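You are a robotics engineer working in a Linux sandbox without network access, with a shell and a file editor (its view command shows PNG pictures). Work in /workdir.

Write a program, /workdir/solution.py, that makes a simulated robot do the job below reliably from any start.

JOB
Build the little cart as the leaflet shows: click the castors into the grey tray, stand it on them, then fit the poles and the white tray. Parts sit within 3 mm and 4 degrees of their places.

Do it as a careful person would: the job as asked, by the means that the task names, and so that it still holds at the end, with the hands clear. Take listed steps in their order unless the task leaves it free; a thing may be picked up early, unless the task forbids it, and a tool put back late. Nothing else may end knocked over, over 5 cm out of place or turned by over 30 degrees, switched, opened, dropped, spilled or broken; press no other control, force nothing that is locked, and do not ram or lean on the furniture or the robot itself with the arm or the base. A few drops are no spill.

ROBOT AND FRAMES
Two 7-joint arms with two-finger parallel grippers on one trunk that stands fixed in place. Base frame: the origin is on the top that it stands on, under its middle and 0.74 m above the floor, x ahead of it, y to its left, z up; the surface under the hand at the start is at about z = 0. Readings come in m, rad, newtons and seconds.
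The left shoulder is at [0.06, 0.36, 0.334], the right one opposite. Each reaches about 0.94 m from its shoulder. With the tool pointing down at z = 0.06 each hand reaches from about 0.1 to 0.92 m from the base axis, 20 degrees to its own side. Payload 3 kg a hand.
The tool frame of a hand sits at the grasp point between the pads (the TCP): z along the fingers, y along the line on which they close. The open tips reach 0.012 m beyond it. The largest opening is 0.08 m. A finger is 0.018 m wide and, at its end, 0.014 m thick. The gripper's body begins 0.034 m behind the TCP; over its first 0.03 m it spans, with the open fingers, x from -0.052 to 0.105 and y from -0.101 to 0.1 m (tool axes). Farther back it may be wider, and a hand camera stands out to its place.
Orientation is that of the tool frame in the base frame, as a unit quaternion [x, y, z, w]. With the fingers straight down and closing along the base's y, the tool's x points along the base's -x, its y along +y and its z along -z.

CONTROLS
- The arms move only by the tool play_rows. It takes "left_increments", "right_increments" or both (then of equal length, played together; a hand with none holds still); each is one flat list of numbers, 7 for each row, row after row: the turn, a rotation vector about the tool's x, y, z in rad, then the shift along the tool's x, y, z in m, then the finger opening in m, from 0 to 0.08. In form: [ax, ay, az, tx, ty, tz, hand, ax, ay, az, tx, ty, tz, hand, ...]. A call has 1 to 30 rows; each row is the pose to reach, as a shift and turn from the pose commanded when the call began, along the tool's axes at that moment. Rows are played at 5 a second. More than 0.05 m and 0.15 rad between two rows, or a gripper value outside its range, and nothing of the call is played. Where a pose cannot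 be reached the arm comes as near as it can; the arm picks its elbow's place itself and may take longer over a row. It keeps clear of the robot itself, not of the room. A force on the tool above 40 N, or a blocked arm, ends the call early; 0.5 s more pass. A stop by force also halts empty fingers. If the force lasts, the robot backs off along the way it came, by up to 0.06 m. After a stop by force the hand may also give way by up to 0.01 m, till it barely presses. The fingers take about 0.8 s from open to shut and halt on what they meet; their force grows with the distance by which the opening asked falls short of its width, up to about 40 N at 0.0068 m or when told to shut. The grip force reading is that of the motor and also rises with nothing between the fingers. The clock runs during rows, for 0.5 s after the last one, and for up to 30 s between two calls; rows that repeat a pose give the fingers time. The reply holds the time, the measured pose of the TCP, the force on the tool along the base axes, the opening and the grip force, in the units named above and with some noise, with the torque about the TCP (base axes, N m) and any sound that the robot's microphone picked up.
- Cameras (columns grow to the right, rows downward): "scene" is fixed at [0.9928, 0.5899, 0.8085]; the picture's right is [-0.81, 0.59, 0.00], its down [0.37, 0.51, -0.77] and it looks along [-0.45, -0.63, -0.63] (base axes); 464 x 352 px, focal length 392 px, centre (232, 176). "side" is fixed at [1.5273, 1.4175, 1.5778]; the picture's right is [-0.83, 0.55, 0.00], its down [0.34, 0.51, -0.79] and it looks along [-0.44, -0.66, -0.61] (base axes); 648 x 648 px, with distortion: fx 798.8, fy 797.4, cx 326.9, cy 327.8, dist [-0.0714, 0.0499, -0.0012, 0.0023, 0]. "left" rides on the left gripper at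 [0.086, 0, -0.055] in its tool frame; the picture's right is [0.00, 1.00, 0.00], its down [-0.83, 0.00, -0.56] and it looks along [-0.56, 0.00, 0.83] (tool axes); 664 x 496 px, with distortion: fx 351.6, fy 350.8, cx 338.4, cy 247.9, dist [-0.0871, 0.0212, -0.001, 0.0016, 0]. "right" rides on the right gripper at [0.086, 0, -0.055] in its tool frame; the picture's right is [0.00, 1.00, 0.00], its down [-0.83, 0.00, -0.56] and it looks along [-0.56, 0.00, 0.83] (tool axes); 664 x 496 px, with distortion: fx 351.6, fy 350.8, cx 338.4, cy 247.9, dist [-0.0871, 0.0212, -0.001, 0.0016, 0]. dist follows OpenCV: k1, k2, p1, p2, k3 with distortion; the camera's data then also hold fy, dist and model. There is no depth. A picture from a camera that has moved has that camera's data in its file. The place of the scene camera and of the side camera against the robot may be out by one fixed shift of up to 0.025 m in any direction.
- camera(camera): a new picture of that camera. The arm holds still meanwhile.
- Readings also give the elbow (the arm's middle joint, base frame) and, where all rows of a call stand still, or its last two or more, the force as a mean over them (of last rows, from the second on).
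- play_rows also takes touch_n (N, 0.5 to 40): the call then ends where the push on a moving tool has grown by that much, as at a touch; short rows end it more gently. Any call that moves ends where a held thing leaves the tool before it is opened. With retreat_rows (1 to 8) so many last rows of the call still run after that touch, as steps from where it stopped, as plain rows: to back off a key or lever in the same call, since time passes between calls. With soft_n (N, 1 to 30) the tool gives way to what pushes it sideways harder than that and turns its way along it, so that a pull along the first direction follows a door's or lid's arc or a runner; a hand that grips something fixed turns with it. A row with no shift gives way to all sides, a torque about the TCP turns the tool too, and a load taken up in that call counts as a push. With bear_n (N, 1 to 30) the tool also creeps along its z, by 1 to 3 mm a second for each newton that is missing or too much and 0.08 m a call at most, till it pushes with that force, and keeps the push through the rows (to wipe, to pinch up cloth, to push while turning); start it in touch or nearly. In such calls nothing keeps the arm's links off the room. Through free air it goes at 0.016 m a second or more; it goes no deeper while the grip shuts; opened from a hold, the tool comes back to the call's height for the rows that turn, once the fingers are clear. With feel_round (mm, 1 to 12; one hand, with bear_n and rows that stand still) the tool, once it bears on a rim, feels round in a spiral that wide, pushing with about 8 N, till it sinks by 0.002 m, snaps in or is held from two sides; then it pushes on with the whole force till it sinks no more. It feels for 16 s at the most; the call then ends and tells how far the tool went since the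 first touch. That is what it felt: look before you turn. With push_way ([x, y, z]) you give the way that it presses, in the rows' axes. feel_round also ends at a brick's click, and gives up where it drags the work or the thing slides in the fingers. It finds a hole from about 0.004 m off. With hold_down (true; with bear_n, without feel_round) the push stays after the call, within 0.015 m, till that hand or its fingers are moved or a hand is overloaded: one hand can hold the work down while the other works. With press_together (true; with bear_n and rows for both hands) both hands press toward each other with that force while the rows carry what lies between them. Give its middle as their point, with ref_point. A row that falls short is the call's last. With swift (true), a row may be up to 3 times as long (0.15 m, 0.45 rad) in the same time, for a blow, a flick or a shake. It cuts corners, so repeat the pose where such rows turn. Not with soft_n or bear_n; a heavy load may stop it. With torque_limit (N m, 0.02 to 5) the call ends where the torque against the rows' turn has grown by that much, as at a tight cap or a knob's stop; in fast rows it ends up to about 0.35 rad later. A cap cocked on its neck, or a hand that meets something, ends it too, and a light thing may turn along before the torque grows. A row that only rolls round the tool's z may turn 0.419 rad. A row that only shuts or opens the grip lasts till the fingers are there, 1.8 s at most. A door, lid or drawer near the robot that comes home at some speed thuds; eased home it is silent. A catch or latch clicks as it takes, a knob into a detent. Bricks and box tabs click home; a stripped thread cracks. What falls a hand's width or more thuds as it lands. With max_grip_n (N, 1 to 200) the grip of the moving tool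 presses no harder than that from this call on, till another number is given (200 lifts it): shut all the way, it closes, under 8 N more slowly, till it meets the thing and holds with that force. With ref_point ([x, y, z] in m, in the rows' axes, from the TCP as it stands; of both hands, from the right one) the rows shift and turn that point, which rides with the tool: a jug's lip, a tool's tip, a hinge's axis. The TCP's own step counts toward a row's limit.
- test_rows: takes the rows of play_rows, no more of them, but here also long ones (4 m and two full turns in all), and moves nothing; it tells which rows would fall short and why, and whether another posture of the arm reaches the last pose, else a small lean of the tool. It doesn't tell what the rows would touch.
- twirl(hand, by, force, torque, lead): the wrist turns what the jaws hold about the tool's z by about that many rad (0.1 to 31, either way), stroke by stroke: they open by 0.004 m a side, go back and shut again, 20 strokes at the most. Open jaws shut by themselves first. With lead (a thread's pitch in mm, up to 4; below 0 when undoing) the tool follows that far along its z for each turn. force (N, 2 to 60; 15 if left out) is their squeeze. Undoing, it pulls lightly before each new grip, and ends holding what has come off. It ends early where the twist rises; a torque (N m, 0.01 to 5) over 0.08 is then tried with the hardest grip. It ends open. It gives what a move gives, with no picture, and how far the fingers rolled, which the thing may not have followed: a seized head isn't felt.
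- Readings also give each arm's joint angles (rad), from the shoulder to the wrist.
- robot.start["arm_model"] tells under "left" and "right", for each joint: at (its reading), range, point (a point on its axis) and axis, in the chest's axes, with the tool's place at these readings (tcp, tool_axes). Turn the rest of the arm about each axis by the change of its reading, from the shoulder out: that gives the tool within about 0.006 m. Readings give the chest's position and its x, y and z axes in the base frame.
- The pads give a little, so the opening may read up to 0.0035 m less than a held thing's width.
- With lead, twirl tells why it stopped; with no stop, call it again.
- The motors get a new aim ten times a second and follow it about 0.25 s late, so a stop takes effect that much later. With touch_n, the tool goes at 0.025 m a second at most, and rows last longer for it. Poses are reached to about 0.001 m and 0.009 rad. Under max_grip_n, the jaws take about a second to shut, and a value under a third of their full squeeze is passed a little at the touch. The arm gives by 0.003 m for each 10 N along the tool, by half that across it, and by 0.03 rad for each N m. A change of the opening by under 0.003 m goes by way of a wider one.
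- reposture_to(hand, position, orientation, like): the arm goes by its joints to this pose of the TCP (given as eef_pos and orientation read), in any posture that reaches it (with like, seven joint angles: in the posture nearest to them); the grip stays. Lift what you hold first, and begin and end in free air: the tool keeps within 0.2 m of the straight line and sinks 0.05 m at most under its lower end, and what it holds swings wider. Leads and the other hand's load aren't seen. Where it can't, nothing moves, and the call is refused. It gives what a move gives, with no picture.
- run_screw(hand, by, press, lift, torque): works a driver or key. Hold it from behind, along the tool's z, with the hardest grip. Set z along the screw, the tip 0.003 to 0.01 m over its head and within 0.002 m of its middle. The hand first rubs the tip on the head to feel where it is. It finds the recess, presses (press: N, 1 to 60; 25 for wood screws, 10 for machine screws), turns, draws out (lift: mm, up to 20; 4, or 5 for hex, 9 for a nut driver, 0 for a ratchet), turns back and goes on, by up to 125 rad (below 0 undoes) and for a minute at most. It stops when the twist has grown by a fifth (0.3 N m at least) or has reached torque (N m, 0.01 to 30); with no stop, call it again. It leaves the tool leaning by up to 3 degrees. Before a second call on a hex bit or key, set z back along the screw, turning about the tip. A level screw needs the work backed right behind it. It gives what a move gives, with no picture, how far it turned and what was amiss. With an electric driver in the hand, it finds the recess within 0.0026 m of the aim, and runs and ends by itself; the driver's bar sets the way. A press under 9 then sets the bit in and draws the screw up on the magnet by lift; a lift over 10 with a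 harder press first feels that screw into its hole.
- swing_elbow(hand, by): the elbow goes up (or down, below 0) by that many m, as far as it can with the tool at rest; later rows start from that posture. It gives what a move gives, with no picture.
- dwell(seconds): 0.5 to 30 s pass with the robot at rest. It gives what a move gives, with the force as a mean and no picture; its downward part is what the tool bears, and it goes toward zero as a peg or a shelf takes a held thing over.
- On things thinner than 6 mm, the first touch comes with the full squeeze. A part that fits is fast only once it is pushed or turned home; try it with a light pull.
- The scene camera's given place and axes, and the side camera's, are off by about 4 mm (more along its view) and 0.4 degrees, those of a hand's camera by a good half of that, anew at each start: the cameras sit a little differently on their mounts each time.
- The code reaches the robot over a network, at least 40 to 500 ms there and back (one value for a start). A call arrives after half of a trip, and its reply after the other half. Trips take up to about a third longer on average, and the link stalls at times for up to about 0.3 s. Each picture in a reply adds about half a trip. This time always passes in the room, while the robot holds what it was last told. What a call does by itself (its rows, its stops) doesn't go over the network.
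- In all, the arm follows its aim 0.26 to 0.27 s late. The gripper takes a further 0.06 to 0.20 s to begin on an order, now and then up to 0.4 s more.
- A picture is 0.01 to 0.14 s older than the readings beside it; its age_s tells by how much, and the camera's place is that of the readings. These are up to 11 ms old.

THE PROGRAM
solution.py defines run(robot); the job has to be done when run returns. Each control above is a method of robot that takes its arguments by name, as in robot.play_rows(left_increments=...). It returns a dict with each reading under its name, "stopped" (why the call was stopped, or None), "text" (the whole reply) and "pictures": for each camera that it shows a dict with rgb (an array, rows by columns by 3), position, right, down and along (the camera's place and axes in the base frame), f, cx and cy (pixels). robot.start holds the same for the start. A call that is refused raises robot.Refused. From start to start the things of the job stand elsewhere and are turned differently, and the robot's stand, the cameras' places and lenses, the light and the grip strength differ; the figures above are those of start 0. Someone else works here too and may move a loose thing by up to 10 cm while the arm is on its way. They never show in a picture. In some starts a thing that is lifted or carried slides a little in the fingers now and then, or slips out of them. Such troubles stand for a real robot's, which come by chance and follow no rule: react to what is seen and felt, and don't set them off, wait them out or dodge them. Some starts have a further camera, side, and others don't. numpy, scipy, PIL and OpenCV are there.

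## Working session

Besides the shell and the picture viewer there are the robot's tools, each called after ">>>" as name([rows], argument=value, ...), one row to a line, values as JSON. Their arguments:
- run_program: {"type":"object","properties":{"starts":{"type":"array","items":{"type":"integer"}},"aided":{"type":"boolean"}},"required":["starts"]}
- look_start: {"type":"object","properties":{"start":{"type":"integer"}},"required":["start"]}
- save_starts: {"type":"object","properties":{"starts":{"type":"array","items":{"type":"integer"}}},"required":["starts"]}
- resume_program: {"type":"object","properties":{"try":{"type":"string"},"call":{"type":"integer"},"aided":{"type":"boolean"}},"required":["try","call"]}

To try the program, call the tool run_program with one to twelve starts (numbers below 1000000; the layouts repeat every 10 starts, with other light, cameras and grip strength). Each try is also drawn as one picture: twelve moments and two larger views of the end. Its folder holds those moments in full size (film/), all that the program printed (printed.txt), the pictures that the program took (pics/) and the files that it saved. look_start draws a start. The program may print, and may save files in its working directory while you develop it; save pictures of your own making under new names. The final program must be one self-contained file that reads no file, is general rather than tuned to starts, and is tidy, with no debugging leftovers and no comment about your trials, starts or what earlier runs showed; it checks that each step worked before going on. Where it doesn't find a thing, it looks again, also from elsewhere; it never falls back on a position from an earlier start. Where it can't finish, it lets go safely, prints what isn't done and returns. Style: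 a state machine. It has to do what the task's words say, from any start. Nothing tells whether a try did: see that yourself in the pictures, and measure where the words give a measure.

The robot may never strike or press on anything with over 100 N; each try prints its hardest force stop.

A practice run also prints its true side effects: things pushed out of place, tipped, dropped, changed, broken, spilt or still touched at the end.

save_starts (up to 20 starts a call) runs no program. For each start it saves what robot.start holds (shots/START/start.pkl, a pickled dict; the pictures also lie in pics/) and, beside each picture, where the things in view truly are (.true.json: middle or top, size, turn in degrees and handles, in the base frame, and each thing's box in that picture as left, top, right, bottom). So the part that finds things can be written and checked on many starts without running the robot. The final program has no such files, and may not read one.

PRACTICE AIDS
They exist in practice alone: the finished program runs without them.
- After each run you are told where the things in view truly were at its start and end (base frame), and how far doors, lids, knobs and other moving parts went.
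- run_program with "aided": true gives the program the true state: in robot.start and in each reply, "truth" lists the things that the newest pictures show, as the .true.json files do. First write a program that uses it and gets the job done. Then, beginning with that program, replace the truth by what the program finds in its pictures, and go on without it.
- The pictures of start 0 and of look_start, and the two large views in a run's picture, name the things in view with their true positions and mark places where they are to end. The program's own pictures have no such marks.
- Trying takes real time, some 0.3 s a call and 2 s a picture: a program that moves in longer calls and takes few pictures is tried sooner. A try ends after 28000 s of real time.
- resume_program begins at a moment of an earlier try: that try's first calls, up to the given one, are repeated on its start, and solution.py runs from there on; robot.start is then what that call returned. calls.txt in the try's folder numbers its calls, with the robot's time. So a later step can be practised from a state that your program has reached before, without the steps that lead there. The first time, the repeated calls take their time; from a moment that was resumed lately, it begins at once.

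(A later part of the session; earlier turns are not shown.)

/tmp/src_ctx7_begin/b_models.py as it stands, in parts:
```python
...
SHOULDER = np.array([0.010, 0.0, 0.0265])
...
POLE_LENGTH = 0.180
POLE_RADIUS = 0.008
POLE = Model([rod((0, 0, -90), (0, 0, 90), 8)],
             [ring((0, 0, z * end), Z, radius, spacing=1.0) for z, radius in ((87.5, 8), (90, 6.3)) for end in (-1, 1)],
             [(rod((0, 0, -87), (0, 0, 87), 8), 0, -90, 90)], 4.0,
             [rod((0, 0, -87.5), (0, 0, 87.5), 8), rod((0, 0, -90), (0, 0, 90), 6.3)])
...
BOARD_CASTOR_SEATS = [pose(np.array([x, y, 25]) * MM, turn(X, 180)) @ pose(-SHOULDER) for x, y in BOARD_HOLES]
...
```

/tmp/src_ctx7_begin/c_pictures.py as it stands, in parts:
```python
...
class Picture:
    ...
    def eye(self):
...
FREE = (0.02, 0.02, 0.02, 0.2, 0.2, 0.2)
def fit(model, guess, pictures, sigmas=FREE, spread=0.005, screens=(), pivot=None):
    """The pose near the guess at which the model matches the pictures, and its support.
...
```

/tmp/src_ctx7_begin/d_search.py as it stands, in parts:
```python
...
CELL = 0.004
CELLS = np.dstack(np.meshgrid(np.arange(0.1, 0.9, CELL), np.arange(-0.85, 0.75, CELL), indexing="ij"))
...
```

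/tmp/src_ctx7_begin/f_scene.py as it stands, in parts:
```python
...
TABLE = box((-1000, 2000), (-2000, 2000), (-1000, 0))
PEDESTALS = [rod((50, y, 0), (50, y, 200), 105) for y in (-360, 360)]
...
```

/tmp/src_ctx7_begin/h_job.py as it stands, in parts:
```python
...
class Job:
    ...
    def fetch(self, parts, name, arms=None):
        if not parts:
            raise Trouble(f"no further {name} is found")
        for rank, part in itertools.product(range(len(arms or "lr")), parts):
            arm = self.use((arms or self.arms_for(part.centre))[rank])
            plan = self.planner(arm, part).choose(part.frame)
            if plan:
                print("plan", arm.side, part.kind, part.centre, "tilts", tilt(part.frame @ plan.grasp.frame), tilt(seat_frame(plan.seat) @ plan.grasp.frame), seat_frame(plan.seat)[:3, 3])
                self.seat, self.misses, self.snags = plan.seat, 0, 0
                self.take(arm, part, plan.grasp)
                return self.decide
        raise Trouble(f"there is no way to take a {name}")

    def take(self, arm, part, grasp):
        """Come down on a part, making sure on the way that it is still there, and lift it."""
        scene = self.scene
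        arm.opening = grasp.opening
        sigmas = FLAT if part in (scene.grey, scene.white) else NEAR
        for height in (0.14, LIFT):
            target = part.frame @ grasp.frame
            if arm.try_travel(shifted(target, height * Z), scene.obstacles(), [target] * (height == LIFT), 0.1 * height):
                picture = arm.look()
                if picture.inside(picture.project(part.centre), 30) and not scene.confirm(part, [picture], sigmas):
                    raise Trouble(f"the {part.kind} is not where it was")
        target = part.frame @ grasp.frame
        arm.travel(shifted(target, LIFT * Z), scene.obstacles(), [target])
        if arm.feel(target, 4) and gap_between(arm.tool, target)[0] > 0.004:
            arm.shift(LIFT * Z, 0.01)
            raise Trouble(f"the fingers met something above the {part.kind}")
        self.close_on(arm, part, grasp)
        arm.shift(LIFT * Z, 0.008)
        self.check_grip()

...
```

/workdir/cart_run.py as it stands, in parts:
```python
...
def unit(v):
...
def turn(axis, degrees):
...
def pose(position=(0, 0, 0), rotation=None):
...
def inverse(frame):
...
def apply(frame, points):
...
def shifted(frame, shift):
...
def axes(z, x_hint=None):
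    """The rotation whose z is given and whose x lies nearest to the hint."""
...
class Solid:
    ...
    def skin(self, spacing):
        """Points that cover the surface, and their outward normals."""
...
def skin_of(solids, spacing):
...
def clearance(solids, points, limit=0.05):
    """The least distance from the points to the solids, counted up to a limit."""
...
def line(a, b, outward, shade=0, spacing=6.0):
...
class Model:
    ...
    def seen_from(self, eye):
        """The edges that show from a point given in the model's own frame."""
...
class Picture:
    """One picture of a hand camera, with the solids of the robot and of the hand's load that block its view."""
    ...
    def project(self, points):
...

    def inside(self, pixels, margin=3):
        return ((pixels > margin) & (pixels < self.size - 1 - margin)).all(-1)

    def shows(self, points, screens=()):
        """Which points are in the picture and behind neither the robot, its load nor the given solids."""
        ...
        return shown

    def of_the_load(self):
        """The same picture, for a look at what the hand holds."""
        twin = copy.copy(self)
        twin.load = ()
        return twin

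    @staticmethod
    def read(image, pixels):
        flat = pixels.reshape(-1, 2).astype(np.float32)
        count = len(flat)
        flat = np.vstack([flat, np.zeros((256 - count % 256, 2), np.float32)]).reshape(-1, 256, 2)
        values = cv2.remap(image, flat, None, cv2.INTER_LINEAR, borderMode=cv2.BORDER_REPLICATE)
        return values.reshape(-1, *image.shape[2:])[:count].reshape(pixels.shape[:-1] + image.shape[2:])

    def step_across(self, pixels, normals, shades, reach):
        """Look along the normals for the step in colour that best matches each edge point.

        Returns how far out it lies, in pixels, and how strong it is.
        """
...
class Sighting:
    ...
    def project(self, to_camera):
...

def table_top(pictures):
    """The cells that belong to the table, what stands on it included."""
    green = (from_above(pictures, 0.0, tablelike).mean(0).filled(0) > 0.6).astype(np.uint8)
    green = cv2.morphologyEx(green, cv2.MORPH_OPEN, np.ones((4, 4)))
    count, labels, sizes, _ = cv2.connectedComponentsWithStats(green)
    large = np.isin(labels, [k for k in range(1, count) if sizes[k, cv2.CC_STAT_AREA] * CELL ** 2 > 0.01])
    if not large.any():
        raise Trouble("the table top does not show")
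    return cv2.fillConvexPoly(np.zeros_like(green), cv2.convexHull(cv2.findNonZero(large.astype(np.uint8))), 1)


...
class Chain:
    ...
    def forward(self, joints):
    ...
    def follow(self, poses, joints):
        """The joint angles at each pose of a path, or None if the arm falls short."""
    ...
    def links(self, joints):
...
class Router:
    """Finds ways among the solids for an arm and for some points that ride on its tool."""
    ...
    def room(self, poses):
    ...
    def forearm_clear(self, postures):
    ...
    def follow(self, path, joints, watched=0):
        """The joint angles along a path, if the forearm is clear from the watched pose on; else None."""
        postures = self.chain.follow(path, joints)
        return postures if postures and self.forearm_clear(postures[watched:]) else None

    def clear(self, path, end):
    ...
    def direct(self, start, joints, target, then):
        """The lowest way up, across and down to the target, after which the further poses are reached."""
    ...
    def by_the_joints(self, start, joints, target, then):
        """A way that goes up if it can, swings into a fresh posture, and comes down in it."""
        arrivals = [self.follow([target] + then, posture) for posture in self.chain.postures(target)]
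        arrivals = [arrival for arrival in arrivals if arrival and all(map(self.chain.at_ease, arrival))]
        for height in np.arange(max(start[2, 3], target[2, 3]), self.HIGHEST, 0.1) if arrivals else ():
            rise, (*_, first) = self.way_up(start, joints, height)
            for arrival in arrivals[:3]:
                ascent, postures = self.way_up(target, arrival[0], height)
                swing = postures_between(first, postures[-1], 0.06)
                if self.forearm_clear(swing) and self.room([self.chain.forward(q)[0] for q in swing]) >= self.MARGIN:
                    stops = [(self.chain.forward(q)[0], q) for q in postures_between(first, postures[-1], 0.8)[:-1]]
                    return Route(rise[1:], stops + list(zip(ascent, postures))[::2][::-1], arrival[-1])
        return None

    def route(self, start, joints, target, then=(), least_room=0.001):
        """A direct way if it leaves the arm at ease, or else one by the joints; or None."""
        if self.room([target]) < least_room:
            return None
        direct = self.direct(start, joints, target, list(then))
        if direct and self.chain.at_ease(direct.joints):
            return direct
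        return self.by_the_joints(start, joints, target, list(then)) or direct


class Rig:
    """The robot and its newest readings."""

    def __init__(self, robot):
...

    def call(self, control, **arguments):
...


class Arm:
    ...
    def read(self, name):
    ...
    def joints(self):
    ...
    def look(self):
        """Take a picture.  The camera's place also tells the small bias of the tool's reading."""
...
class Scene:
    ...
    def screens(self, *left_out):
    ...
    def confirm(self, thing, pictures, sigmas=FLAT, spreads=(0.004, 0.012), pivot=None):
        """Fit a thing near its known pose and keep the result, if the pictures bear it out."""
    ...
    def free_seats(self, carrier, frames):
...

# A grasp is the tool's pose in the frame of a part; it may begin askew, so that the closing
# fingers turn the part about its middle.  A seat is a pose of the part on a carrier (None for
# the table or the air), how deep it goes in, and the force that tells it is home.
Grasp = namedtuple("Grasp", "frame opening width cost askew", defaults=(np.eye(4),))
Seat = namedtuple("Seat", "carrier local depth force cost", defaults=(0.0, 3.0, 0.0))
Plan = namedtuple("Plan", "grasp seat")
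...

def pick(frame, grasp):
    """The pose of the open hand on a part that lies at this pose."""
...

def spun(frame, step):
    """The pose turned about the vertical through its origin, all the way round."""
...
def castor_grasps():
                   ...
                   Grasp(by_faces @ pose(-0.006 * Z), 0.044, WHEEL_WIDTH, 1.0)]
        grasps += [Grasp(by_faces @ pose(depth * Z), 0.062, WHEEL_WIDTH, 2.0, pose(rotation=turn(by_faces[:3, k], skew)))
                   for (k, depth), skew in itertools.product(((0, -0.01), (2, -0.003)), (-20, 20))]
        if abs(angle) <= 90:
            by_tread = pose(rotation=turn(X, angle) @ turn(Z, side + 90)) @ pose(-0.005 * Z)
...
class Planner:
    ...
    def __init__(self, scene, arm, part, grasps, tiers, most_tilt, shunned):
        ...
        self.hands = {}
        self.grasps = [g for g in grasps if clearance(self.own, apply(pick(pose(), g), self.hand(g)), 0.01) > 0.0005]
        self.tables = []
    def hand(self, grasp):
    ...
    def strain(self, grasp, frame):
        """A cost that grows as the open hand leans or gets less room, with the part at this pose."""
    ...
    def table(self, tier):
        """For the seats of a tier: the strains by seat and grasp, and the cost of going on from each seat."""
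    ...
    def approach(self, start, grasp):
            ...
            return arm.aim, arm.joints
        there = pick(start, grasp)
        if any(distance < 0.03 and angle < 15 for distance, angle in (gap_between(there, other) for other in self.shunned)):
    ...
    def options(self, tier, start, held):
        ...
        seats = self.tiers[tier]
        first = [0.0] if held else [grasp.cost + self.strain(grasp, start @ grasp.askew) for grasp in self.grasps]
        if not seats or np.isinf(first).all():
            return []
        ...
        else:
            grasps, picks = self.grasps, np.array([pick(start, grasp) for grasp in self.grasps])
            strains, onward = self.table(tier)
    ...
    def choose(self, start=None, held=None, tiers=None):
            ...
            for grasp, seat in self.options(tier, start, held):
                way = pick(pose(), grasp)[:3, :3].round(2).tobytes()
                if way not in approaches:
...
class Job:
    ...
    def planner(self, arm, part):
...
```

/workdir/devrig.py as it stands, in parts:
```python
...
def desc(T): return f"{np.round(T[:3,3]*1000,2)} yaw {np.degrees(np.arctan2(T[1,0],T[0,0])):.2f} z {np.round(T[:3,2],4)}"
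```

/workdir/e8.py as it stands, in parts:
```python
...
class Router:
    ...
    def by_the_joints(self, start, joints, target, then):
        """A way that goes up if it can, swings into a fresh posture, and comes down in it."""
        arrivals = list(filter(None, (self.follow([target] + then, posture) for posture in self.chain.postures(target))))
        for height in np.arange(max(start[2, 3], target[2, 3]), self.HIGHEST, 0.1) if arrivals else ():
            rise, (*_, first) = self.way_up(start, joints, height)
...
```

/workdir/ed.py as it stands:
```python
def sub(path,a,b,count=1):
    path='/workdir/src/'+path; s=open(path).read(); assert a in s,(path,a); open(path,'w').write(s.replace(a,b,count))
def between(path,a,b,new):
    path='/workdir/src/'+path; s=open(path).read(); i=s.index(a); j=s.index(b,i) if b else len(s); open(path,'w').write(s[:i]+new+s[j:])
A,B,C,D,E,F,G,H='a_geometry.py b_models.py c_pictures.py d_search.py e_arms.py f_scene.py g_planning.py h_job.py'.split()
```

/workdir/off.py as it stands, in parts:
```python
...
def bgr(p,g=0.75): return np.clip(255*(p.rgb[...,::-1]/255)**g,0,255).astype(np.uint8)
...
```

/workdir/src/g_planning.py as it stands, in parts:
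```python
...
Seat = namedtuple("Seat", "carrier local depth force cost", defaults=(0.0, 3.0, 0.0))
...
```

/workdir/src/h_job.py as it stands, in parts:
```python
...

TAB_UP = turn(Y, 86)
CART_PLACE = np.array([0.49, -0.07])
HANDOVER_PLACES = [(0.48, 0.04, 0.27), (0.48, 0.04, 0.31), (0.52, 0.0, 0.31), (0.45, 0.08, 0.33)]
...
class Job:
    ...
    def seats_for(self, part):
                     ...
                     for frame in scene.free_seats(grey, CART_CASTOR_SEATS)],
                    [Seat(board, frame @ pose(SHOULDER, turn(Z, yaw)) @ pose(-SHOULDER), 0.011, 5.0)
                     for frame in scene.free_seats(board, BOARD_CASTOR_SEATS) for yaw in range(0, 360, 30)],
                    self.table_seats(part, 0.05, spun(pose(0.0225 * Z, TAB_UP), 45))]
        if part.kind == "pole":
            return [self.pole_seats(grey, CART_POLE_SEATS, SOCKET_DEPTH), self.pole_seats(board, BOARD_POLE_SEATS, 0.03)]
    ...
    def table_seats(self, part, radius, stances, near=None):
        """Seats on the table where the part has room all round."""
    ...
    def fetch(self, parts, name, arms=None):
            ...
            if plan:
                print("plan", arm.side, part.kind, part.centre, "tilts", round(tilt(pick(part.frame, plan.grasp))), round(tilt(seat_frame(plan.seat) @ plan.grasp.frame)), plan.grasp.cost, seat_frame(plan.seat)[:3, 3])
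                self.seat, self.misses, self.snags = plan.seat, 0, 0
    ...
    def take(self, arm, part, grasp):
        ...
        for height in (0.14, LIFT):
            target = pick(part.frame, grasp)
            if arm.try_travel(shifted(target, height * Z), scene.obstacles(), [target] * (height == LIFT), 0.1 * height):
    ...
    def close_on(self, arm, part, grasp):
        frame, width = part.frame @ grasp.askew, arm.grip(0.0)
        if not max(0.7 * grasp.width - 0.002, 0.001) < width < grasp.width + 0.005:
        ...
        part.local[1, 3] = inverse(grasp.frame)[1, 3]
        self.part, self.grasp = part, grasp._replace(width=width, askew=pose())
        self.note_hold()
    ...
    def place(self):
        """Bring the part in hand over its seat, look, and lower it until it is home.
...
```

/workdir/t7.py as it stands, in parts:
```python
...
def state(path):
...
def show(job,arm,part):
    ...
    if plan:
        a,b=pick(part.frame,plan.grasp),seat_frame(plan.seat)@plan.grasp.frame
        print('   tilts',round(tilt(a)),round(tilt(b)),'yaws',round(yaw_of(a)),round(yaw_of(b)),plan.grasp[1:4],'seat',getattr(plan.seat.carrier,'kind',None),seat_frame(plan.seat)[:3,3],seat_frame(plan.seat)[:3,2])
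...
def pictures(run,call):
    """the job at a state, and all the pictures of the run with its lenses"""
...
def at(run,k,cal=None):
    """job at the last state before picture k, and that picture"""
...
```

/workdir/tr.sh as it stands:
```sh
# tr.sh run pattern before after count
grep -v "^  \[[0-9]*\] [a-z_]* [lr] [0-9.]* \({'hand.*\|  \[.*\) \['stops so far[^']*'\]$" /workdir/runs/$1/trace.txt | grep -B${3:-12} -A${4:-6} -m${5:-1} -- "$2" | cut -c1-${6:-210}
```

```bash
cd /workdir; grep -h "leant\|touched\|struck" runs/02*/trace.txt | cut -c1-200; sh tr.sh 027_start3 "2.0 \[" 0 12 1 160; python - <<'E'
from t7 import *
job,p=at('027_start0',35); sc=job.scene
print(p.rd['right_joint angles'],p.rd['right_elbow'],desc(p.tool))
ch=job.right.chain; q=np.array(p.rd['right_joint angles'])
f,pts,d=ch.forward(q); print(pts)
print(desc(sc.leaflet.frame),sc.leaflet.half)
for s in ch.links(q): print(clearance([sc.leaflet],s.skin(0.02)[0],0.2), clearance(PEDESTALS[1:],s.skin(0.02)[0],0.2),clearance(job.left.solids,s.skin(0.02)[0],0.2))
job,pics=pictures('027_start0',134)
for k in range(28,46): print(k,pics[k].hand,pics[k].tag,pics[k].rd['right_joint angles'],pics[k].rd['right_elbow'])
job=state('026_start3/state75.pkl')
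for c in job.scene.on(None,'castor'): print(c.frame)
E
ls runs/027_start0/film
```

```text
  [86] play_ r 265.6   [0.3399, -0.1894, 0.0924] F [0.5, 0.2, 0.5] [-0.01, 0.02, 0.01] g 0.0354 ['the right forearm leant on something, up to 21 N']
  [138] play_ r 354.3   [0.4163, -0.0714, 0.1843] F [-0.2, 0.0, 0.6] [-0.02, -0.02, 0.04] g 0.0305 ['the right upper arm leant on something, up to 4 N']
  [207] repos r 436.7   [0.4468, -0.0828, 0.2268] F [-0.2, -0.8, -0.2] [-0.04, -0.01, 0.04] g 0.0305 ['the right upper arm leant on something, up to 4 N']
plan right castor [ 0.3344 -0.3588  0.0218] tilts 21 40 2.0 [0.5558 0.0366 0.0695]
    fit castor pic24 [0.71] moved 1.3 0.3 -> [ 334.14 -358.8    23.11] yaw 170.61 z [-0.7073  0.099  -0.6999]
== place call 78 pic 25 t 193 real 231 cpu 33
    hold 1 0.77 [-0.6 -0.4  1.1] 9.2
    hold 4 0.77 [-0.6 -0.4  1.1] 9.2
    fit grey tray pic25 [0.89] moved 1.3 0.1 -> [489.94 -86.37   0.54] yaw 90.57 z [ 0.0011  0.0007 -1.    ]
== place call 81 pic 26 t 203 real 246 cpu 34
    hold 1 0.63 [-0.3 -1.3  0.1] 4.4
    hold 4 0.63 [-0.3 -1.3  0.1] 4.4
    hold 36 0.63 [-0.3 -1.3  0.2] 4.4
    fit grey tray pic28 [0.82] moved 1.5 0.0 -> [489.72 -84.86   0.52] yaw 90.53 z [ 0.0011  0.0005 -1.    ]
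  miss [-0.4 -0.  16.7]
  [90] play_ r 231.8 {'touch_n': 10.0} stopped in row 10 (right hand): the force on the tool changed by as mu [0.5655, 0.0381, 0.0808] F [0.6, -0.1, -0.2] [-0.0
[2.176, -0.241, -1.525, 2.508, -0.382, 0.686, -3.649] [0.1686, -0.3726, 0.642] [415.83 -71.67 185.14] yaw 83.84 z [-0.004 -0.001 -1.   ]
[[ 0.0598 -0.3601  0.3339]
 [ 0.0598 -0.3601  0.3339]
 [ 0.1027 -0.4221  0.6408]
 [ 0.1685 -0.3722  0.6417]
 [ 0.3671 -0.1434  0.3919]
 [ 0.3671 -0.1434  0.3919]
 [ 0.4174 -0.0716  0.2846]]
[127.63 -66.    96.36] yaw 0.00 z [-0.407  0.     0.914] [0.1   0.222 0.15 ]
0.08105356504004142 0.2 0.2
0.2 0.2 0.2
0.2 0.2 0.2
0.2 0.2 0.2
0.19691160028711122 0.2 0.2
0.12569791050629409 0.2 0.2
0.10411789483747584 0.2 0.2
28 right fetch_castor [0.15, 1.045, -0.695, 1.08, 0.271, 1.895, -0.494] [0.368, -0.3656, 0.438]
29 right fetch_castor [0.117, 1.199, -0.658, 1.047, 0.33, 1.794, -0.464] [0.381, -0.3732, 0.3886]
30 right place [1.241, 0.906, -1.075, 2.309, -0.513, 0.215, 1.981] [0.2155, -0.1263, 0.4986]
31 right fetch_castor [0.799, 0.337, -0.805, 2.159, 0.346, 0.773, 0.82] [0.2138, -0.2891, 0.6102]
32 right fetch_castor [0.681, 0.518, -0.63, 2.19, 0.534, 0.555, 0.716] [0.2546, -0.2638, 0.5745]
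33 right place [1.037, 0.586, -0.347, 1.923, 0.316, 0.677, 0.613] [0.2052, -0.1698, 0.5554]
34 right fetch_grey_tray [0.876, 0.202, -0.393, 2.016, 0.3, 1.285, 0.457] [0.1735, -0.2749, 0.6291]
35 right fetch_grey_tray [2.176, -0.241, -1.525, 2.508, -0.382, 0.686, -3.649] [0.1686, -0.3726, 0.642]
36 right fetch_grey_tray [-0.094, 0.323, 0.7, 2.505, -0.499, 0.435, -3.566] [0.2232, -0.3215, 0.6145]
37 left survey [-0.37, -0.429, 0.003, 2.389, 0.003, 1.18, -1.152] [0.0074, -0.3408, 0.6578]
38 left survey [-0.37, -0.429, 0.003, 2.389, 0.003, 1.18, -1.152] [0.0074, -0.3408, 0.6578]
39 right survey [-0.384, 0.284, 0.141, 1.518, -0.175, 1.887, -0.248] [0.2197, -0.4143, 0.6146]
40 right survey [-0.098, 0.255, 0.316, 1.567, 0.044, 1.88, 0.229] [0.218, -0.3514, 0.6238]
41 right fetch_grey_tray [0.105, 0.195, 0.443, 2.033, 0.126, 1.262, 0.499] [0.1908, -0.3104, 0.6274]
42 right fetch_grey_tray [0.208, -0.03, 0.487, 2.539, 0.023, 0.628, -0.789] [0.1149, -0.3083, 0.6522]
43 right fetch_grey_tray [0.187, 0.253, 0.456, 2.545, -0.3, 0.386, -0.557] [0.2028, -0.297, 0.6231]
44 left hand_over [0.417, 0.016, -0.002, 2.548, 1.93, 1.349, -2.606] [0.1394, -0.3252, 0.6484]
45 left hand_over [0.417, 0.016, -0.002, 2.548, 1.93, 1.349, -2.606] [0.1394, -0.3252, 0.6484]
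[[-0.7015  0.1464 -0.6975  0.3341]
 [ 0.1091  0.9892  0.0978 -0.3588]
 [ 0.7043 -0.0075 -0.7098  0.0221]
 [ 0.      0.      0.      1.    ]]
[[ 0.0423  0.8302  0.5559  0.5422]
 [-0.0718  0.5575 -0.8271 -0.6093]
 [-0.9965 -0.0049  0.0832  0.0196]
 [ 0.      0.      0.      1.    ]]
00_0s.png
01_43s.png
02_79s.png
03_113s.png
04_148s.png
05_185s.png
06_261s.png
07_325s.png
08_409s.png
09_512s.png
10_670s.png
11_800s.png
```

```bash
cd /workdir; grep -l "leant" runs/02*/trace.txt; python - <<'E'
from t7 import *
job,pics=pictures('027_start0',134); arm=job.right; sc=job.scene
job.rig.reading=pics[34].rd; arm.aim=arm.tool
part=sc.grey
plan=show(job,arm,part); pl=job.planner(arm,part); g=plan.grasp; T=pick(part.frame,g)
print(arm.joints)
for h in (0.14,LIFT):
    R=Router(arm,pl.hand(g),pl.around); r=R.route(arm.aim,arm.joints,shifted(T,h*Z),[T] if h==LIFT else []); print('  ',h,r and (len(r.path),len(r.stops),r.joints))
    for q in arm.chain.follow(r.path,arm.joints)[::5]: print('     ',q)
E
grep -B3 -A3 "\[207\]" runs/027_start3/trace.txt runs/027_start0/trace.txt runs/026*/trace.txt| cut -c1-200
```

```text
runs/021_start1/trace.txt
runs/027_start0/trace.txt
runs/027_start3/trace.txt
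right grey tray [ 0.458  -0.0736  0.0009] [-0.0003 -0.     -1.    ] time 0.0 1.2 [8] 12
   tilts 0 90 yaws -97 -90 (0.03, 0.004, 0) seat None [0.48 0.04 0.27] [0. 1. 0.]
[ 0.876  0.202 -0.393  2.016  0.3    1.285  0.457]
   0.14 (53, 0, array([ 2.2028, -0.2852, -1.5506,  2.498 , -0.4529,  0.7006, -3.5877]))
      [ 0.876  0.202 -0.393  2.016  0.3    1.285  0.457]
      [ 0.902   0.1952 -0.349   2.012   0.1178  1.2935  0.0976]
      [ 0.9272  0.1421 -0.3077  2.0832 -0.0509  1.2149 -0.2693]
      [ 0.9409  0.0639 -0.2764  2.1955 -0.1867  1.0824 -0.6548]
      [ 0.9449 -0.0167 -0.2644  2.3138 -0.2694  0.9288 -1.0826]
      [ 0.9535 -0.0821 -0.2787  2.411  -0.2791  0.7908 -1.5761]
      [ 0.9842 -0.1247 -0.3203  2.4711 -0.2161  0.7083 -2.1353]
      [ 1.0371 -0.1461 -0.3774  2.4905 -0.1284  0.7018 -2.7153]
      [ 1.0935 -0.1519 -0.4292  2.4817 -0.0782  0.7496 -3.2601]
      [ 1.7238 -0.2669 -1.0406  2.4599 -0.3045  0.836  -3.5877]
      [ 2.0651 -0.3075 -1.4001  2.4856 -0.4482  0.7611 -3.5877]
   0.045 (2, 10, array([ 0.22  ,  0.4071,  0.3786,  2.4784, -0.4882,  0.3173, -3.5603]))
      [ 0.876  0.202 -0.393  2.016  0.3    1.285  0.457]
runs/027_start3/trace.txt-== fetch_grey_tray call 201 pic 40 t 426 real 542 cpu 94
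runs/027_start3/trace.txt-    fit grey tray pic40 [0.92] moved 1.5 0.2 -> [486.58 -82.35   0.76] yaw 89.83 z [ 0.0013  0.0005 -1.    ]
runs/027_start3/trace.txt-plan right grey tray [ 0.4866 -0.0824  0.0008] tilts 0 90 0 [0.48 0.04 0.27]
runs/027_start3/trace.txt:  [207] repos r 436.7   [0.4468, -0.0828, 0.2268] F [-0.2, -0.8, -0.2] [-0.04, -0.01, 0.04] g 0.0305 ['the right upper arm leant on something, up to 4 N']
runs/027_start3/trace.txt-    fit grey tray pic41 [0.92] moved 2.4 0.1 -> [486.17 -84.76   0.76] yaw 89.90 z [ 0.0012 -0.     -1.    ]
runs/027_start3/trace.txt-== hand_over call 216 pic 42 t 449 real 568 cpu 95
runs/027_start3/trace.txt-    hold 1 0.64 [ 1.2 -0.4  2.1] 0.5
```

View /workdir/runs/027_start0/film.png

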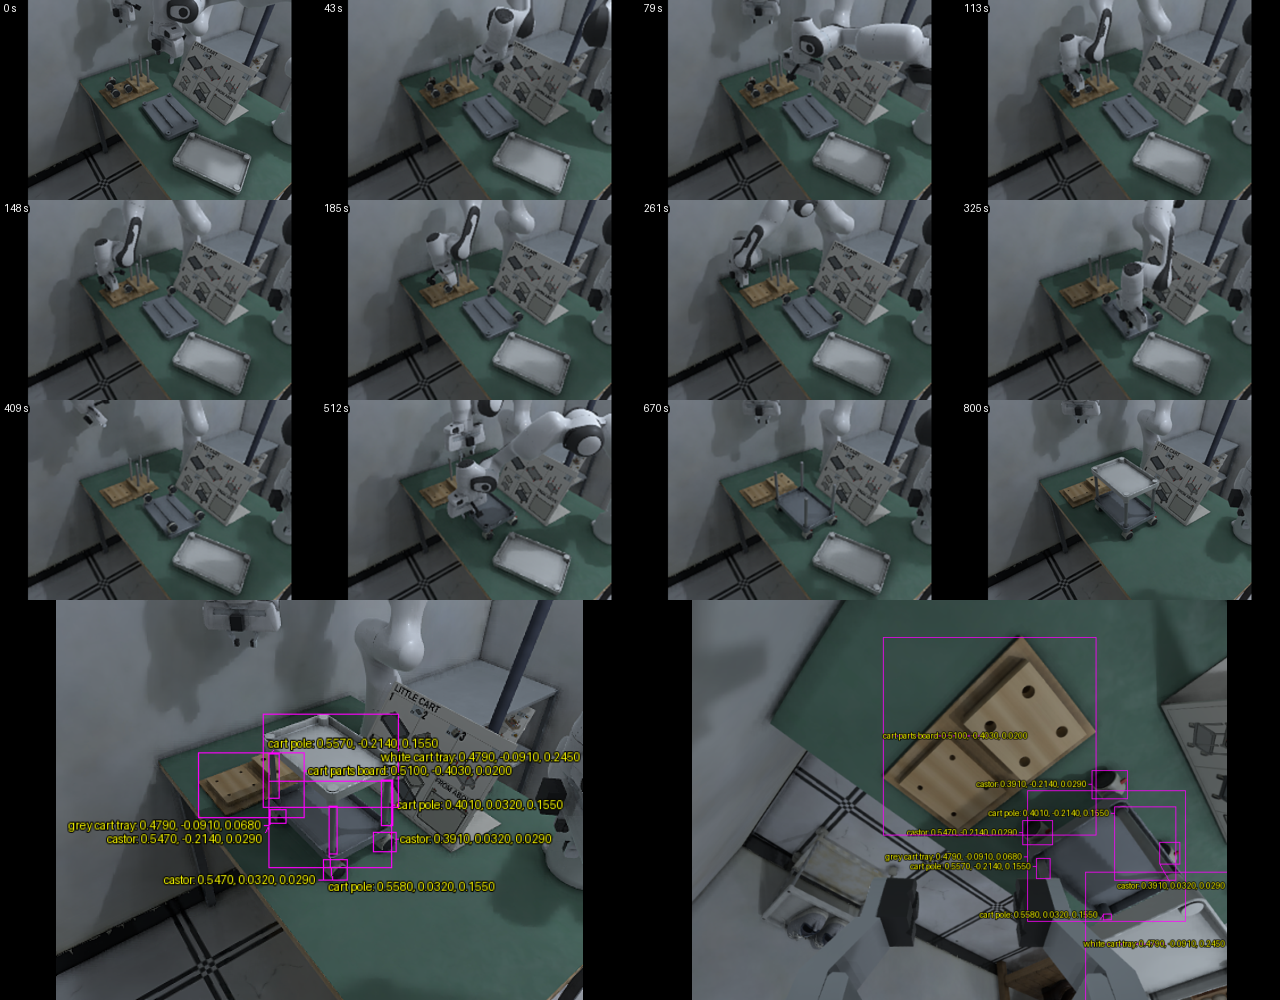

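```bash
cd /workdir; python - <<'E'
from ed import *
sub(E,'''    @staticmethod
    def at_ease(joints):
        """Whether the shoulder and the forearm are not twisted far."""
        return bool((np.abs(joints[[0, 2, 4]]) < (1.6, 1.4, 2.0)).all())
''','''    def at_ease(self, joints):
        """Whether the shoulder and the forearm are not twisted far, and the wrist can still turn both ways."""
        return (np.abs(joints[[0, 2, 4]]) < (1.6, 1.6, 2.4)).all() and self.low[6] + 0.03 < joints[6] < self.high[6] - 0.03
''')
sub(E,'''        """The joint angles along a path, if the forearm is clear from the watched pose on; else None."""
        postures = self.chain.follow(path, joints)
        return postures if postures and self.forearm_clear(postures[watched:]) else None
''','''        """The joint angles along a path, if the arm is at ease and clear from the watched pose on; else None."""
        postures = self.chain.follow(path, joints)
        fine = postures and all(map(self.chain.at_ease, postures[watched:])) and self.forearm_clear(postures[watched:])
        return postures if fine else None
''')
sub(E,'''        arrivals = [self.follow([target] + then, posture) for posture in self.chain.postures(target)]
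        arrivals = [arrival for arrival in arrivals if arrival and all(map(self.chain.at_ease, arrival))]
''','''        arrivals = list(filter(None, (self.follow([target] + then, posture) for posture in self.chain.postures(target))))
''')
between(E,'''        """A direct way if it leaves''','''

class Rig''','''        """A direct way, or else one by the joints; or None."""
        if self.room([target]) < least_room:
            return None
        return self.direct(start, joints, target, list(then)) or self.by_the_joints(start, joints, target, list(then))
''')
# askew grasps only serve to move a part to a clear place
sub(G,'''# A grasp is the tool's pose in the frame of a part; it may begin askew, so that the closing
# fingers turn the part about its middle.  A seat is a pose of the part on a carrier (None for
# the table or the air), how deep it goes in, and the force that tells it is home.
Grasp = namedtuple("Grasp", "frame opening width cost askew", defaults=(np.eye(4),))
''','''# A grasp is the tool's pose in the frame of a part; a rough one will only do to move the part to
# a clear place.  A seat is a pose of the part on a carrier (None for the table or the air), how
# deep it goes in, and the force that tells it is home.
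Grasp = namedtuple("Grasp", "frame opening width cost rough", defaults=(False,))
''')
between(G,'def pick(frame','def spun','')
between(G,'''        grasps += [Grasp(by_faces @ pose(depth * Z), 0.062''','''        if abs(angle) <= 90''','''        grasps += [Grasp(by_faces @ pose(rotation=turn(axis, skew)) @ pose(depth * Z), 0.062, 0.042, 5.0, True)
                   for (axis, depth), skew in itertools.product(((X, -0.01), (Z, -0.003)), (-20, 20))]
''')
sub(G,'apply(pick(pose(), g), self.hand(g))','apply(g.frame, self.hand(g))')
sub(G,'there = pick(start, grasp)','there = start @ grasp.frame')
sub(G,'''        first = [0.0] if held else [grasp.cost + self.strain(grasp, start @ grasp.askew) for grasp in self.grasps]
''','''        first = [np.inf if grasp.rough and tier == 0 else 0.0 if held else grasp.cost + self.strain(grasp, start)
                 for grasp in ([held] if held else self.grasps)]
''')
sub(G,'self.grasps, np.array([pick(start, grasp) for grasp in self.grasps])','self.grasps, start @ np.array([grasp.frame for grasp in self.grasps])')
sub(G,'way = pick(pose(), grasp)[:3, :3]','way = grasp.frame[:3, :3]')
s=open('src/h_job.py').read().replace('pick(part.frame, plan.grasp)','part.frame @ plan.grasp.frame').replace('pick(part.frame, grasp)','part.frame @ grasp.frame').replace('part.frame @ grasp.askew, ','part.frame, ').replace(', askew=pose())',')'); open('src/h_job.py','w').write(s)
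sub(H,'''                    [Seat(board, frame @ pose(SHOULDER, turn(Z, yaw)) @ pose(-SHOULDER), 0.011, 5.0)
                     for frame in scene.free_seats(board, BOARD_CASTOR_SEATS) for yaw in range(0, 360, 30)],
                    self.table_seats(part, 0.05, spun(pose(0.0225 * Z, TAB_UP), 45))]
''','''                    self.table_seats(part, 0.05, [frame for rest in CASTOR_AT_REST for frame in spun(rest, 45)])]
''')
sub(H,'''TAB_UP = turn(Y, 86)
''','''CASTOR_AT_REST = [pose(0.0225 * Z, turn(Y, angle)) for angle in (85, -135)]
''')
E
sed -i 's/a,b=pick(part.frame,plan.grasp),/a,b=part.frame@plan.grasp.frame,/' t7.py
python - <<'E'
from t7 import *
print(CASTOR_AT_REST)
job,pics=pictures('025_start2',1) if 0 else (None,None)
E
grep -n "DROPPED pole" -A3 runs/025_start2/trace.txt runs/025_start7/trace.txt | grep "DROPPED\|== survey" | cut -c1-150
```

```text
[array([[ 0.0872,  0.    ,  0.9962,  0.    ],
       [ 0.    ,  1.    ,  0.    ,  0.    ],
       [-0.9962,  0.    ,  0.0872,  0.0225],
       [ 0.    ,  0.    ,  0.    ,  1.    ]]), array([[-0.7071,  0.    , -0.7071,  0.    ],
       [ 0.    ,  1.    ,  0.    ,  0.    ],
       [ 0.7071,  0.    , -0.7071,  0.0225],
       [ 0.    ,  0.    ,  0.    ,  1.    ]])]
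runs/025_start2/trace.txt:119:  DROPPED pole [ 0.4644 -0.034   0.2734] 0.0
runs/025_start2/trace.txt-122-== survey call 247 pic 57 t 657 real 972 cpu 111
runs/025_start2/trace.txt:133:  DROPPED pole [0.4019 0.0516 0.413 ] 0.0
runs/025_start2/trace.txt-136-== survey call 269 pic 63 t 718 real 1044 cpu 120
runs/025_start2/trace.txt:147:  DROPPED pole [ 0.3994 -0.3565  0.4327] 0.0
runs/025_start2/trace.txt-150-== survey call 291 pic 69 t 777 real 1104 cpu 129
runs/025_start7/trace.txt:424:  DROPPED pole [ 0.417  -0.0357  0.4353] 0.0
runs/025_start7/trace.txt:453:  DROPPED pole [ 0.4655 -0.1504  0.2727] 0.0
runs/025_start7/trace.txt:482:  DROPPED pole [ 0.4656 -0.4063  0.273 ] 0.0001
```

```bash
cd /workdir; grep -n "^== survey" runs/025_start7/trace.txt | tail -8;  grep -n "^== survey" runs/025_start2/trace.txt | tail -8; python - <<'E'
from t7 import *
job,pics=pictures('025_start2',291)
ims=[bgr(p) for p in pics[69:73]]
cv2.imwrite('v/a.png',np.vstack([np.hstack(ims[:2]),np.hstack(ims[2:])]))
E
```

```text
428:== survey call 374 pic 93 t 892 real 1250 cpu 171
457:== survey call 396 pic 99 t 943 real 1303 cpu 179
486:== survey call 418 pic 105 t 992 real 1352 cpu 185
499:== survey call 426 pic 108 t 1008 real 1370 cpu 188
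513:== survey call 436 pic 112 t 1030 real 1395 cpu 192
527:== survey call 446 pic 116 t 1055 real 1420 cpu 197
544:== survey call 458 pic 121 t 1091 real 1458 cpu 205
557:== survey call 466 pic 124 t 1107 real 1478 cpu 208
122:== survey call 247 pic 57 t 657 real 972 cpu 111
136:== survey call 269 pic 63 t 718 real 1044 cpu 120
150:== survey call 291 pic 69 t 777 real 1104 cpu 129
158:== survey call 297 pic 71 t 791 real 1118 cpu 130
166:== survey call 307 pic 75 t 815 real 1142 cpu 135
174:== survey call 317 pic 79 t 842 real 1167 cpu 139
182:== survey call 327 pic 83 t 868 real 1192 cpu 144
190:== survey call 333 pic 85 t 887 real 1209 cpu 145
```

View /workdir/v/a.png

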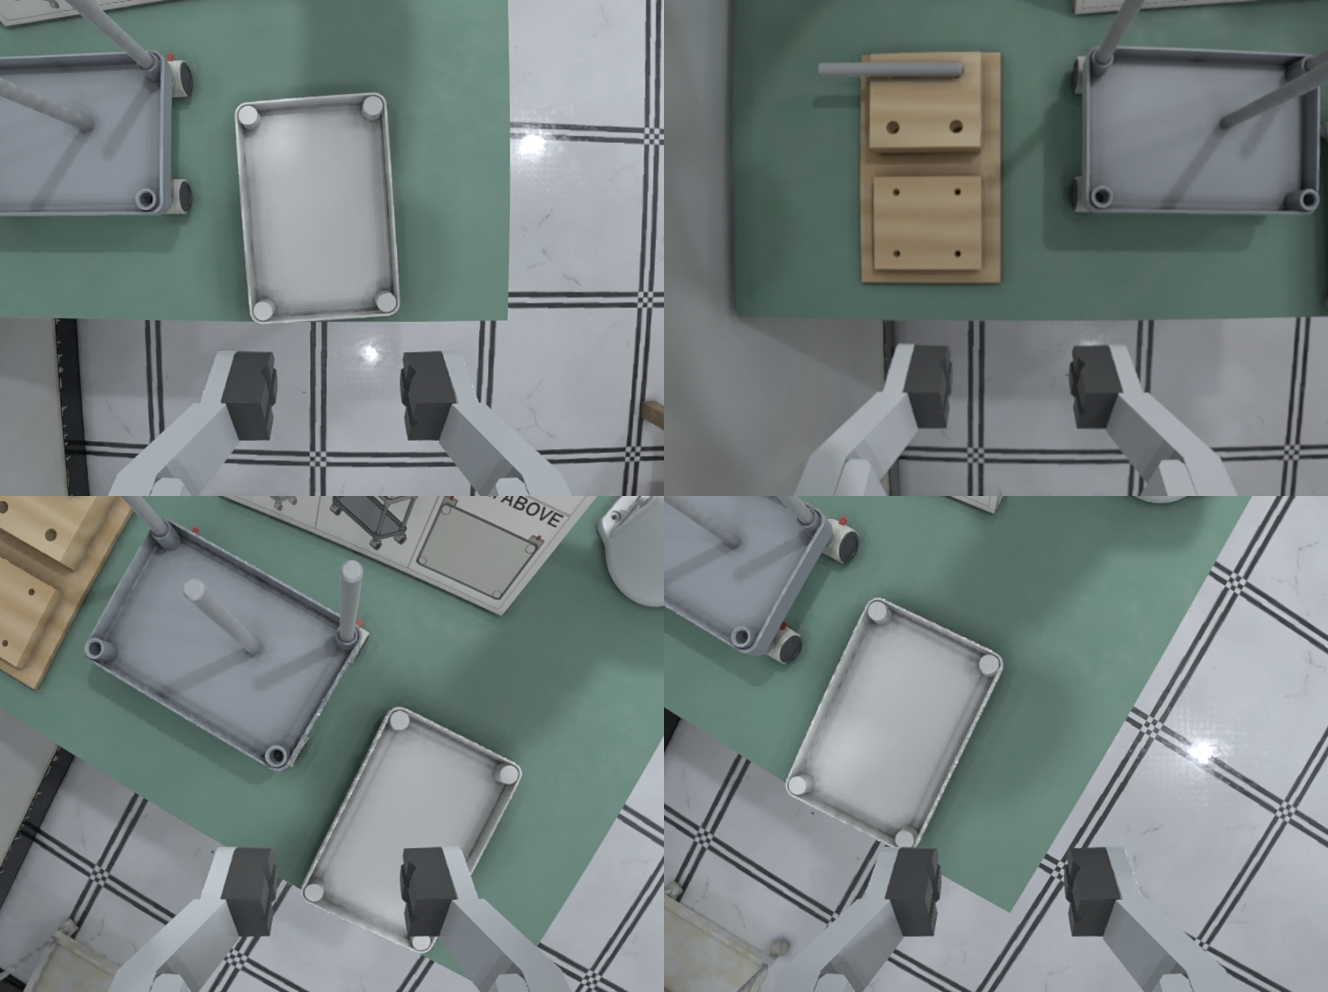

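```bash
cd /workdir; python - <<'E'
from ed import *
sub(C,'''    def inside(self, pixels, margin=3):''','''    def rays(self, pixels):
        """The directions in which these pixels look."""
        plain = ((pixels - self.centre) / self.focal).reshape(-1, 1, 2)
        plain = cv2.undistortPoints(plain, np.eye(3), self.dist).reshape(pixels.shape)
        return np.insert(plain, 2, 1.0, -1) @ self.frame[:3, :3].T

    def inside(self, pixels, margin=3):''')
sub(D,'''def table_top(pictures):''','''def new_edges(picture, known, screens):
    """The edges of a picture that are not those of known things, given as (model, pose), nor on the screens.

    Returns the straight stretches among them, and for each pixel the doubled direction of its edge.
    """
    coarse = np.dstack(np.meshgrid(*(np.arange(0.0, size, 4) for size in picture.size)))
    far = picture.eye + picture.rays(coarse)
    fresh = cv2.resize(picture.shows(far, screens).astype(np.uint8), None, fx=4, fy=4)
    fresh = fresh[:picture.size[1], :picture.size[0]].copy()
    for model, frame in known:
        for pixel in picture.project(apply(frame, model.seen_from(apply(inverse(frame), picture.eye))[:, :3])):
            cv2.circle(fresh, tuple(pixel.astype(int)), 3, 0, -1)
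    dx, dy = (cv2.Sobel(picture.colours, -1, *order, scale=1 / 8) for order in ((1, 0), (0, 1)))
    cosine, sine, power = (cv2.GaussianBlur(layer.sum(-1), (0, 0), 1) for layer in (dx ** 2 - dy ** 2, 2 * dx * dy, dx ** 2 + dy ** 2))
    crests = cv2.Canny(*((d * 1000).astype(np.int16) for d in (dx, dy)), 8, 20, L2gradient=True)
    stretches = cv2.HoughLinesP(crests * fresh, 1, np.pi / 360, 25, minLineLength=30, maxLineGap=4)
    directions = np.dstack([cosine, sine]) * (fresh / (power + 0.012 ** 2))[..., None]
    return np.zeros((0, 2, 2)) if stretches is None else stretches.reshape(-1, 2, 2).astype(float), directions


def pole_likeness(ends, views, count):
    """How well the flanks of rods between these pairs of ends lie on edges, judged at some points along them."""
    points = ends[:, :1] + (ends[:, 1:] - ends[:, :1]) * np.linspace(0, 1, count)[:, None]
    total = 0
    for picture, directions in views:
        aside = POLE_RADIUS * unit(np.cross(ends[:, 1:] - ends[:, :1], ends[:, :1] - picture.eye))
        pixels = picture.project(np.array([points - aside, points + aside]))
        x, y = unit(pixels[0, :, -1] - pixels[0, :, 0]).T[..., None]
        found = picture.read(directions, pixels)
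        agreeing = np.maximum(found[..., 0] * (y * y - x * x) - found[..., 1] * 2 * x * y, 0) ** 2
        total = total + (np.sqrt(agreeing.prod(0)) * picture.inside(pixels).all(0)).mean(1)
    return total


def pole_guesses(pictures, known, screens, on_table):
    """Likely poses of poles that lie or stand anyhow, the best first.

    Each new straight edge is tried as a flank at all heights, and the best rod is slid along itself.
    """
    edges = [new_edges(picture, known, screens) for picture in pictures]
    views = [(picture, directions) for picture, (_, directions) in zip(pictures, edges)]
    levels = np.array(list(itertools.product(np.arange(POLE_RADIUS, 0.26, 0.007), repeat=2)))[..., None]
    guesses = []
    for picture, (stretches, _) in zip(pictures, edges):
        for rays in picture.rays(stretches) if len(stretches) else ():
            flanks = picture.eye + rays * (levels - picture.eye[2]) / np.minimum(rays[:, 2:], -0.1)
            flanks = flanks[(np.linalg.norm(flanks[:, 1] - flanks[:, 0], axis=1) < POLE_LENGTH + 0.01) & on_table(flanks).all(1)]
            if len(flanks):
                ends = np.vstack([flanks + side * POLE_RADIUS * unit(np.cross(*rays)) for side in (-1, 1)])
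                first, last = ends[pole_likeness(ends, views, 6).argmax()]
                along = unit(last - first)
                centres = (first + last) / 2 + np.arange(-0.08, 0.08, 0.004)[:, None] * along
                scores = pole_likeness(centres[:, None] + np.outer((-0.5, 0.5), POLE_LENGTH * along), views, 45)
                guesses.append((scores.max(), pose(centres[scores.argmax()], axes(along))))
    return sorted(guesses, key=lambda guess: -guess[0])


def table_top(pictures):''')
E
cat > t25.py <<'E'
from t7 import *
def setup(run,call,k0,k1):
    job,pics=pictures(run,call); sc=job.scene; P=pics[k0:k1]
    sc.things=[t for t in sc.things if t.kind not in('stray','unknown')]
    return job,sc,P
if __name__=='__main__':
  for run,call,k0,k1 in [('025_start2',247,57,61),('025_start2',269,63,67),('025_start2',297,71,75),('025_start7',374,93,97),('025_start7',396,99,103),('025_start7',426,108,112)]:
    job,sc,P=setup(run,call,k0,k1)
    for t in (sc.board,sc.grey,sc.white): sc.confirm(t,P)
    print(run,call,[(t.kind[:3],t.carrier.kind[:2]) for t in sc.things if t.kind=='pole'])
    def on_table(pts): return Picture.read(sc.table.astype(np.float32),(pts[...,1::-1]-CELLS[0,0,::-1])/CELL)>0.5
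    t=time.time(); G=pole_guesses(P,[(x.model,x.frame) for x in sc.things],[sc.leaflet]+PEDESTALS,on_table); print(len(G),round(time.time()-t,1))
    seen=[]
    for s,f in G:
        if any(np.linalg.norm(f[:3,3]-o)<0.03 for o in seen): continue
        seen.append(f[:3,3])
        f2,sh=fit(POLE,f,P,FREE,0.004,sc.screens())
        print('  ',round(s,2),np.round(f[:3,3]*1000),f[:3,2].round(2),'->',round(sh,2),np.round(f2[:3,3]*1000),f2[:3,2].round(2),'room',round(1000*clearance([TABLE]+sc.screens(),skin_of(POLE.at(f2),0.004)),1))
        if len(seen)>5: break
E
python t25.py
```

```text
025_start2 247 [('pol', 'gr'), ('pol', 'bo'), ('pol', 'bo')]
303 9.1
   2.1 [379. -71.   6.] [0.01 1.   0.  ] -> 0.63 [378. -70.   7.] [0.04 1.   0.02] room -3.1
   1.62 [ 563. -116.   32.] [ 0.06  0.6  -0.79] -> 0.44 [ 567. -120.   33.] [ 0.07  0.57 -0.82] room -45.2
   1.59 [582. -69.  12.] [-0.03  0.99  0.14] -> 0.45 [577. -69.  13.] [-0.03  0.99  0.12] room -5.4
   1.52 [567. -95.  -6.] [ 0.09  0.5  -0.86] -> 0.26 [566. -95.  -5.] [ 0.08  0.5  -0.86] room -86.9
   1.43 [563. -76.  52.] [-0.03  0.94  0.33] -> 0.32 [566. -76.  53.] [-0.04  0.94  0.33] room -1.5
   1.37 [ 503. -408.   -5.] [0.02 0.91 0.41] -> 0.35 [ 505. -409.   -3.] [-0.05  0.9   0.43] room -48.9
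025_start2 269 [('pol', 'gr'), ('pol', 'bo')]
265 10.4
   2.28 [579. 151.  11.] [1.   0.07 0.  ] -> 0.59 [579. 151.   8.] [ 1.    0.07 -0.  ] room 0.3
   1.63 [565. 149.  43.] [1.   0.07 0.  ] -> 0.55 [564. 150.  43.] [1.   0.07 0.01] room -1.2
   1.55 [ 503. -419.   80.] [-0.15  0.57  0.81] -> 0.53 [ 504. -419.   80.] [-0.12  0.56  0.82] room -4.2
   1.39 [382. -76.  24.] [0.02 0.99 0.1 ] -> 0.45 [384. -75.  25.] [0.02 0.99 0.11] room 7.3
   1.25 [392. -78.  91.] [-0.05  0.91 -0.4 ] -> 0.52 [395. -79.  89.] [-0.03  0.91 -0.41] room -1.4
   1.25 [571. -82.  41.] [ 0.05  0.96 -0.27] -> 0.32 [570. -83.  41.] [ 0.03  0.96 -0.26] room -1.5
025_start2 297 [('pol', 'gr')]
411 13.3
   1.99 [573. 152.   9.] [-1.   -0.08  0.  ] -> 0.68 [571. 151.  10.] [-1.   -0.07 -0.  ] room 0.9
   1.89 [567. 149.  38.] [-1.   -0.08  0.  ] -> 0.51 [564. 149.  37.] [-0.99 -0.08 -0.06] room -1.4
   1.86 [426. 243.  18.] [-0.14  0.86 -0.49] -> 0.46 [430. 244.  18.] [-0.11  0.87 -0.48] room -32.3
   1.66 [ 514. -403.    5.] [-0.01  0.92  0.38] -> 0.44 [ 517. -403.    9.] [-0.03  0.94  0.35] room -30.0
   1.64 [ 395. -448.   46.] [-0.21  0.21 -0.95] -> 0.46 [ 395. -450.   48.] [-0.23  0.2  -0.95] room -40.2
   1.6 [ 387. -455.   17.] [0.1  0.9  0.43] -> 0.5 [ 387. -459.   20.] [0.11 0.92 0.38] room -21.1
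025_start7 374 [('pol', 'gr'), ('pol', 'bo'), ('pol', 'bo')]
308 10.6
   2.32 [589. -51.   0.] [-0.12  0.61  0.78] -> 0.37 [592. -50.   3.] [-0.12  0.62  0.78] room -72.3
   2.21 [602. -75.  17.] [-0.08  0.91  0.41] -> 0.7 [598. -75.  17.] [-0.07  0.92  0.38] room -24.6
   1.7 [ 413. -113.   52.] [0.17 0.72 0.67] -> 0.45 [ 412. -111.   51.] [0.2  0.69 0.7 ] room -16.7
   1.61 [481. 123.  12.] [ 1.    0.08 -0.06] -> 0.55 [479. 127.  16.] [1.   0.06 0.03] room -1.5
   1.43 [401. -76.  10.] [-0.07  0.95 -0.31] -> 0.45 [400. -74.  11.] [-0.08  0.94 -0.32] room -25.2
   1.37 [ 505. -445.  -12.] [0.01 0.78 0.63] -> 0.34 [ 500. -444.   -8.] [0.08 0.77 0.64] room -71.4
025_start7 396 [('pol', 'gr'), ('pol', 'bo')]
257 8.4
   1.72 [465. 119.  11.] [1.   0.08 0.  ] -> 0.7 [467. 124.   6.] [ 0.99  0.07 -0.1 ] room -11.7
   1.65 [374. 459.  94.] [ 0.15 -0.    0.99] -> 0.54 [375. 462.  87.] [ 0.14 -0.01  0.99] room -2.9
   1.63 [465. 119.  46.] [1.   0.07 0.  ] -> 0.48 [464. 119.  44.] [ 1.    0.07 -0.01] room -1.2
   1.6 [602. -56.  16.] [ 0.08  0.98 -0.19] -> 0.27 [602. -57.  14.] [ 0.05  0.99 -0.14] room -6.3
   1.46 [599. -87.  16.] [-0.09  0.92  0.38] -> 0.45 [601. -84.  17.] [-0.07  0.92  0.39] room -25.7
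   1.39 [582. -65.  68.] [-0.05  0.98  0.18] -> 0.67 [584. -63.  68.] [-0.05  0.99  0.15] room -1.5
025_start7 426 [('pol', 'gr')]
431 15.8
   1.96 [592. -73.   9.] [-0.14  0.8   0.58] -> 0.36 [595. -75.  10.] [-0.18  0.79  0.59] room -49.5
   1.94 [453. 305.  35.] [-1.   -0.07  0.  ] -> 0.47 [451. 305.  32.] [-1.   -0.06 -0.01] room -1.5
   1.74 [466. 120.   8.] [-1.   -0.08  0.  ] -> 0.71 [467. 119.   9.] [-1.   -0.06 -0.  ] room 1.2
   1.59 [589. -81.  37.] [-0.  1.  0.] -> 0.52 [590. -81.  39.] [-0.01  1.    0.01] room 4.9
   1.5 [485. 120.  37.] [-1.   -0.05  0.05] -> 0.7 [484. 122.  28.] [-1.   -0.07 -0.  ] room -0.9
   1.49 [591. -69.  80.] [ 0.01  1.   -0.07] -> 0.47 [592. -67.  77.] [ 0.01  1.   -0.06] room -1.4
```

```bash
cd /workdir; grep -c "def pole_guesses" src/d_search.py; cat > t26.py <<'E'
from t25 import *
job,sc,P=setup('025_start7',396,99,103)
for t in (sc.board,sc.grey,sc.white): sc.confirm(t,P)
ims=[]
for p in P:
    st,d=new_edges(p,[(x.model,x.frame) for x in sc.things],[sc.leaflet]+PEDESTALS)
    im=(bgr(p)*0.7).astype(np.uint8); im[...,1]=np.clip(im[...,1]+150*np.linalg.norm(d,axis=-1)**2,0,255)
    for a,b in st.astype(int): cv2.line(im,tuple(a),tuple(b),(0,0,255),1)
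    ims.append(im)
cv2.imwrite('v/a.png',np.vstack([np.hstack(ims[:2]),np.hstack(ims[2:])]))
E
python t26.py
```

```text
1
```

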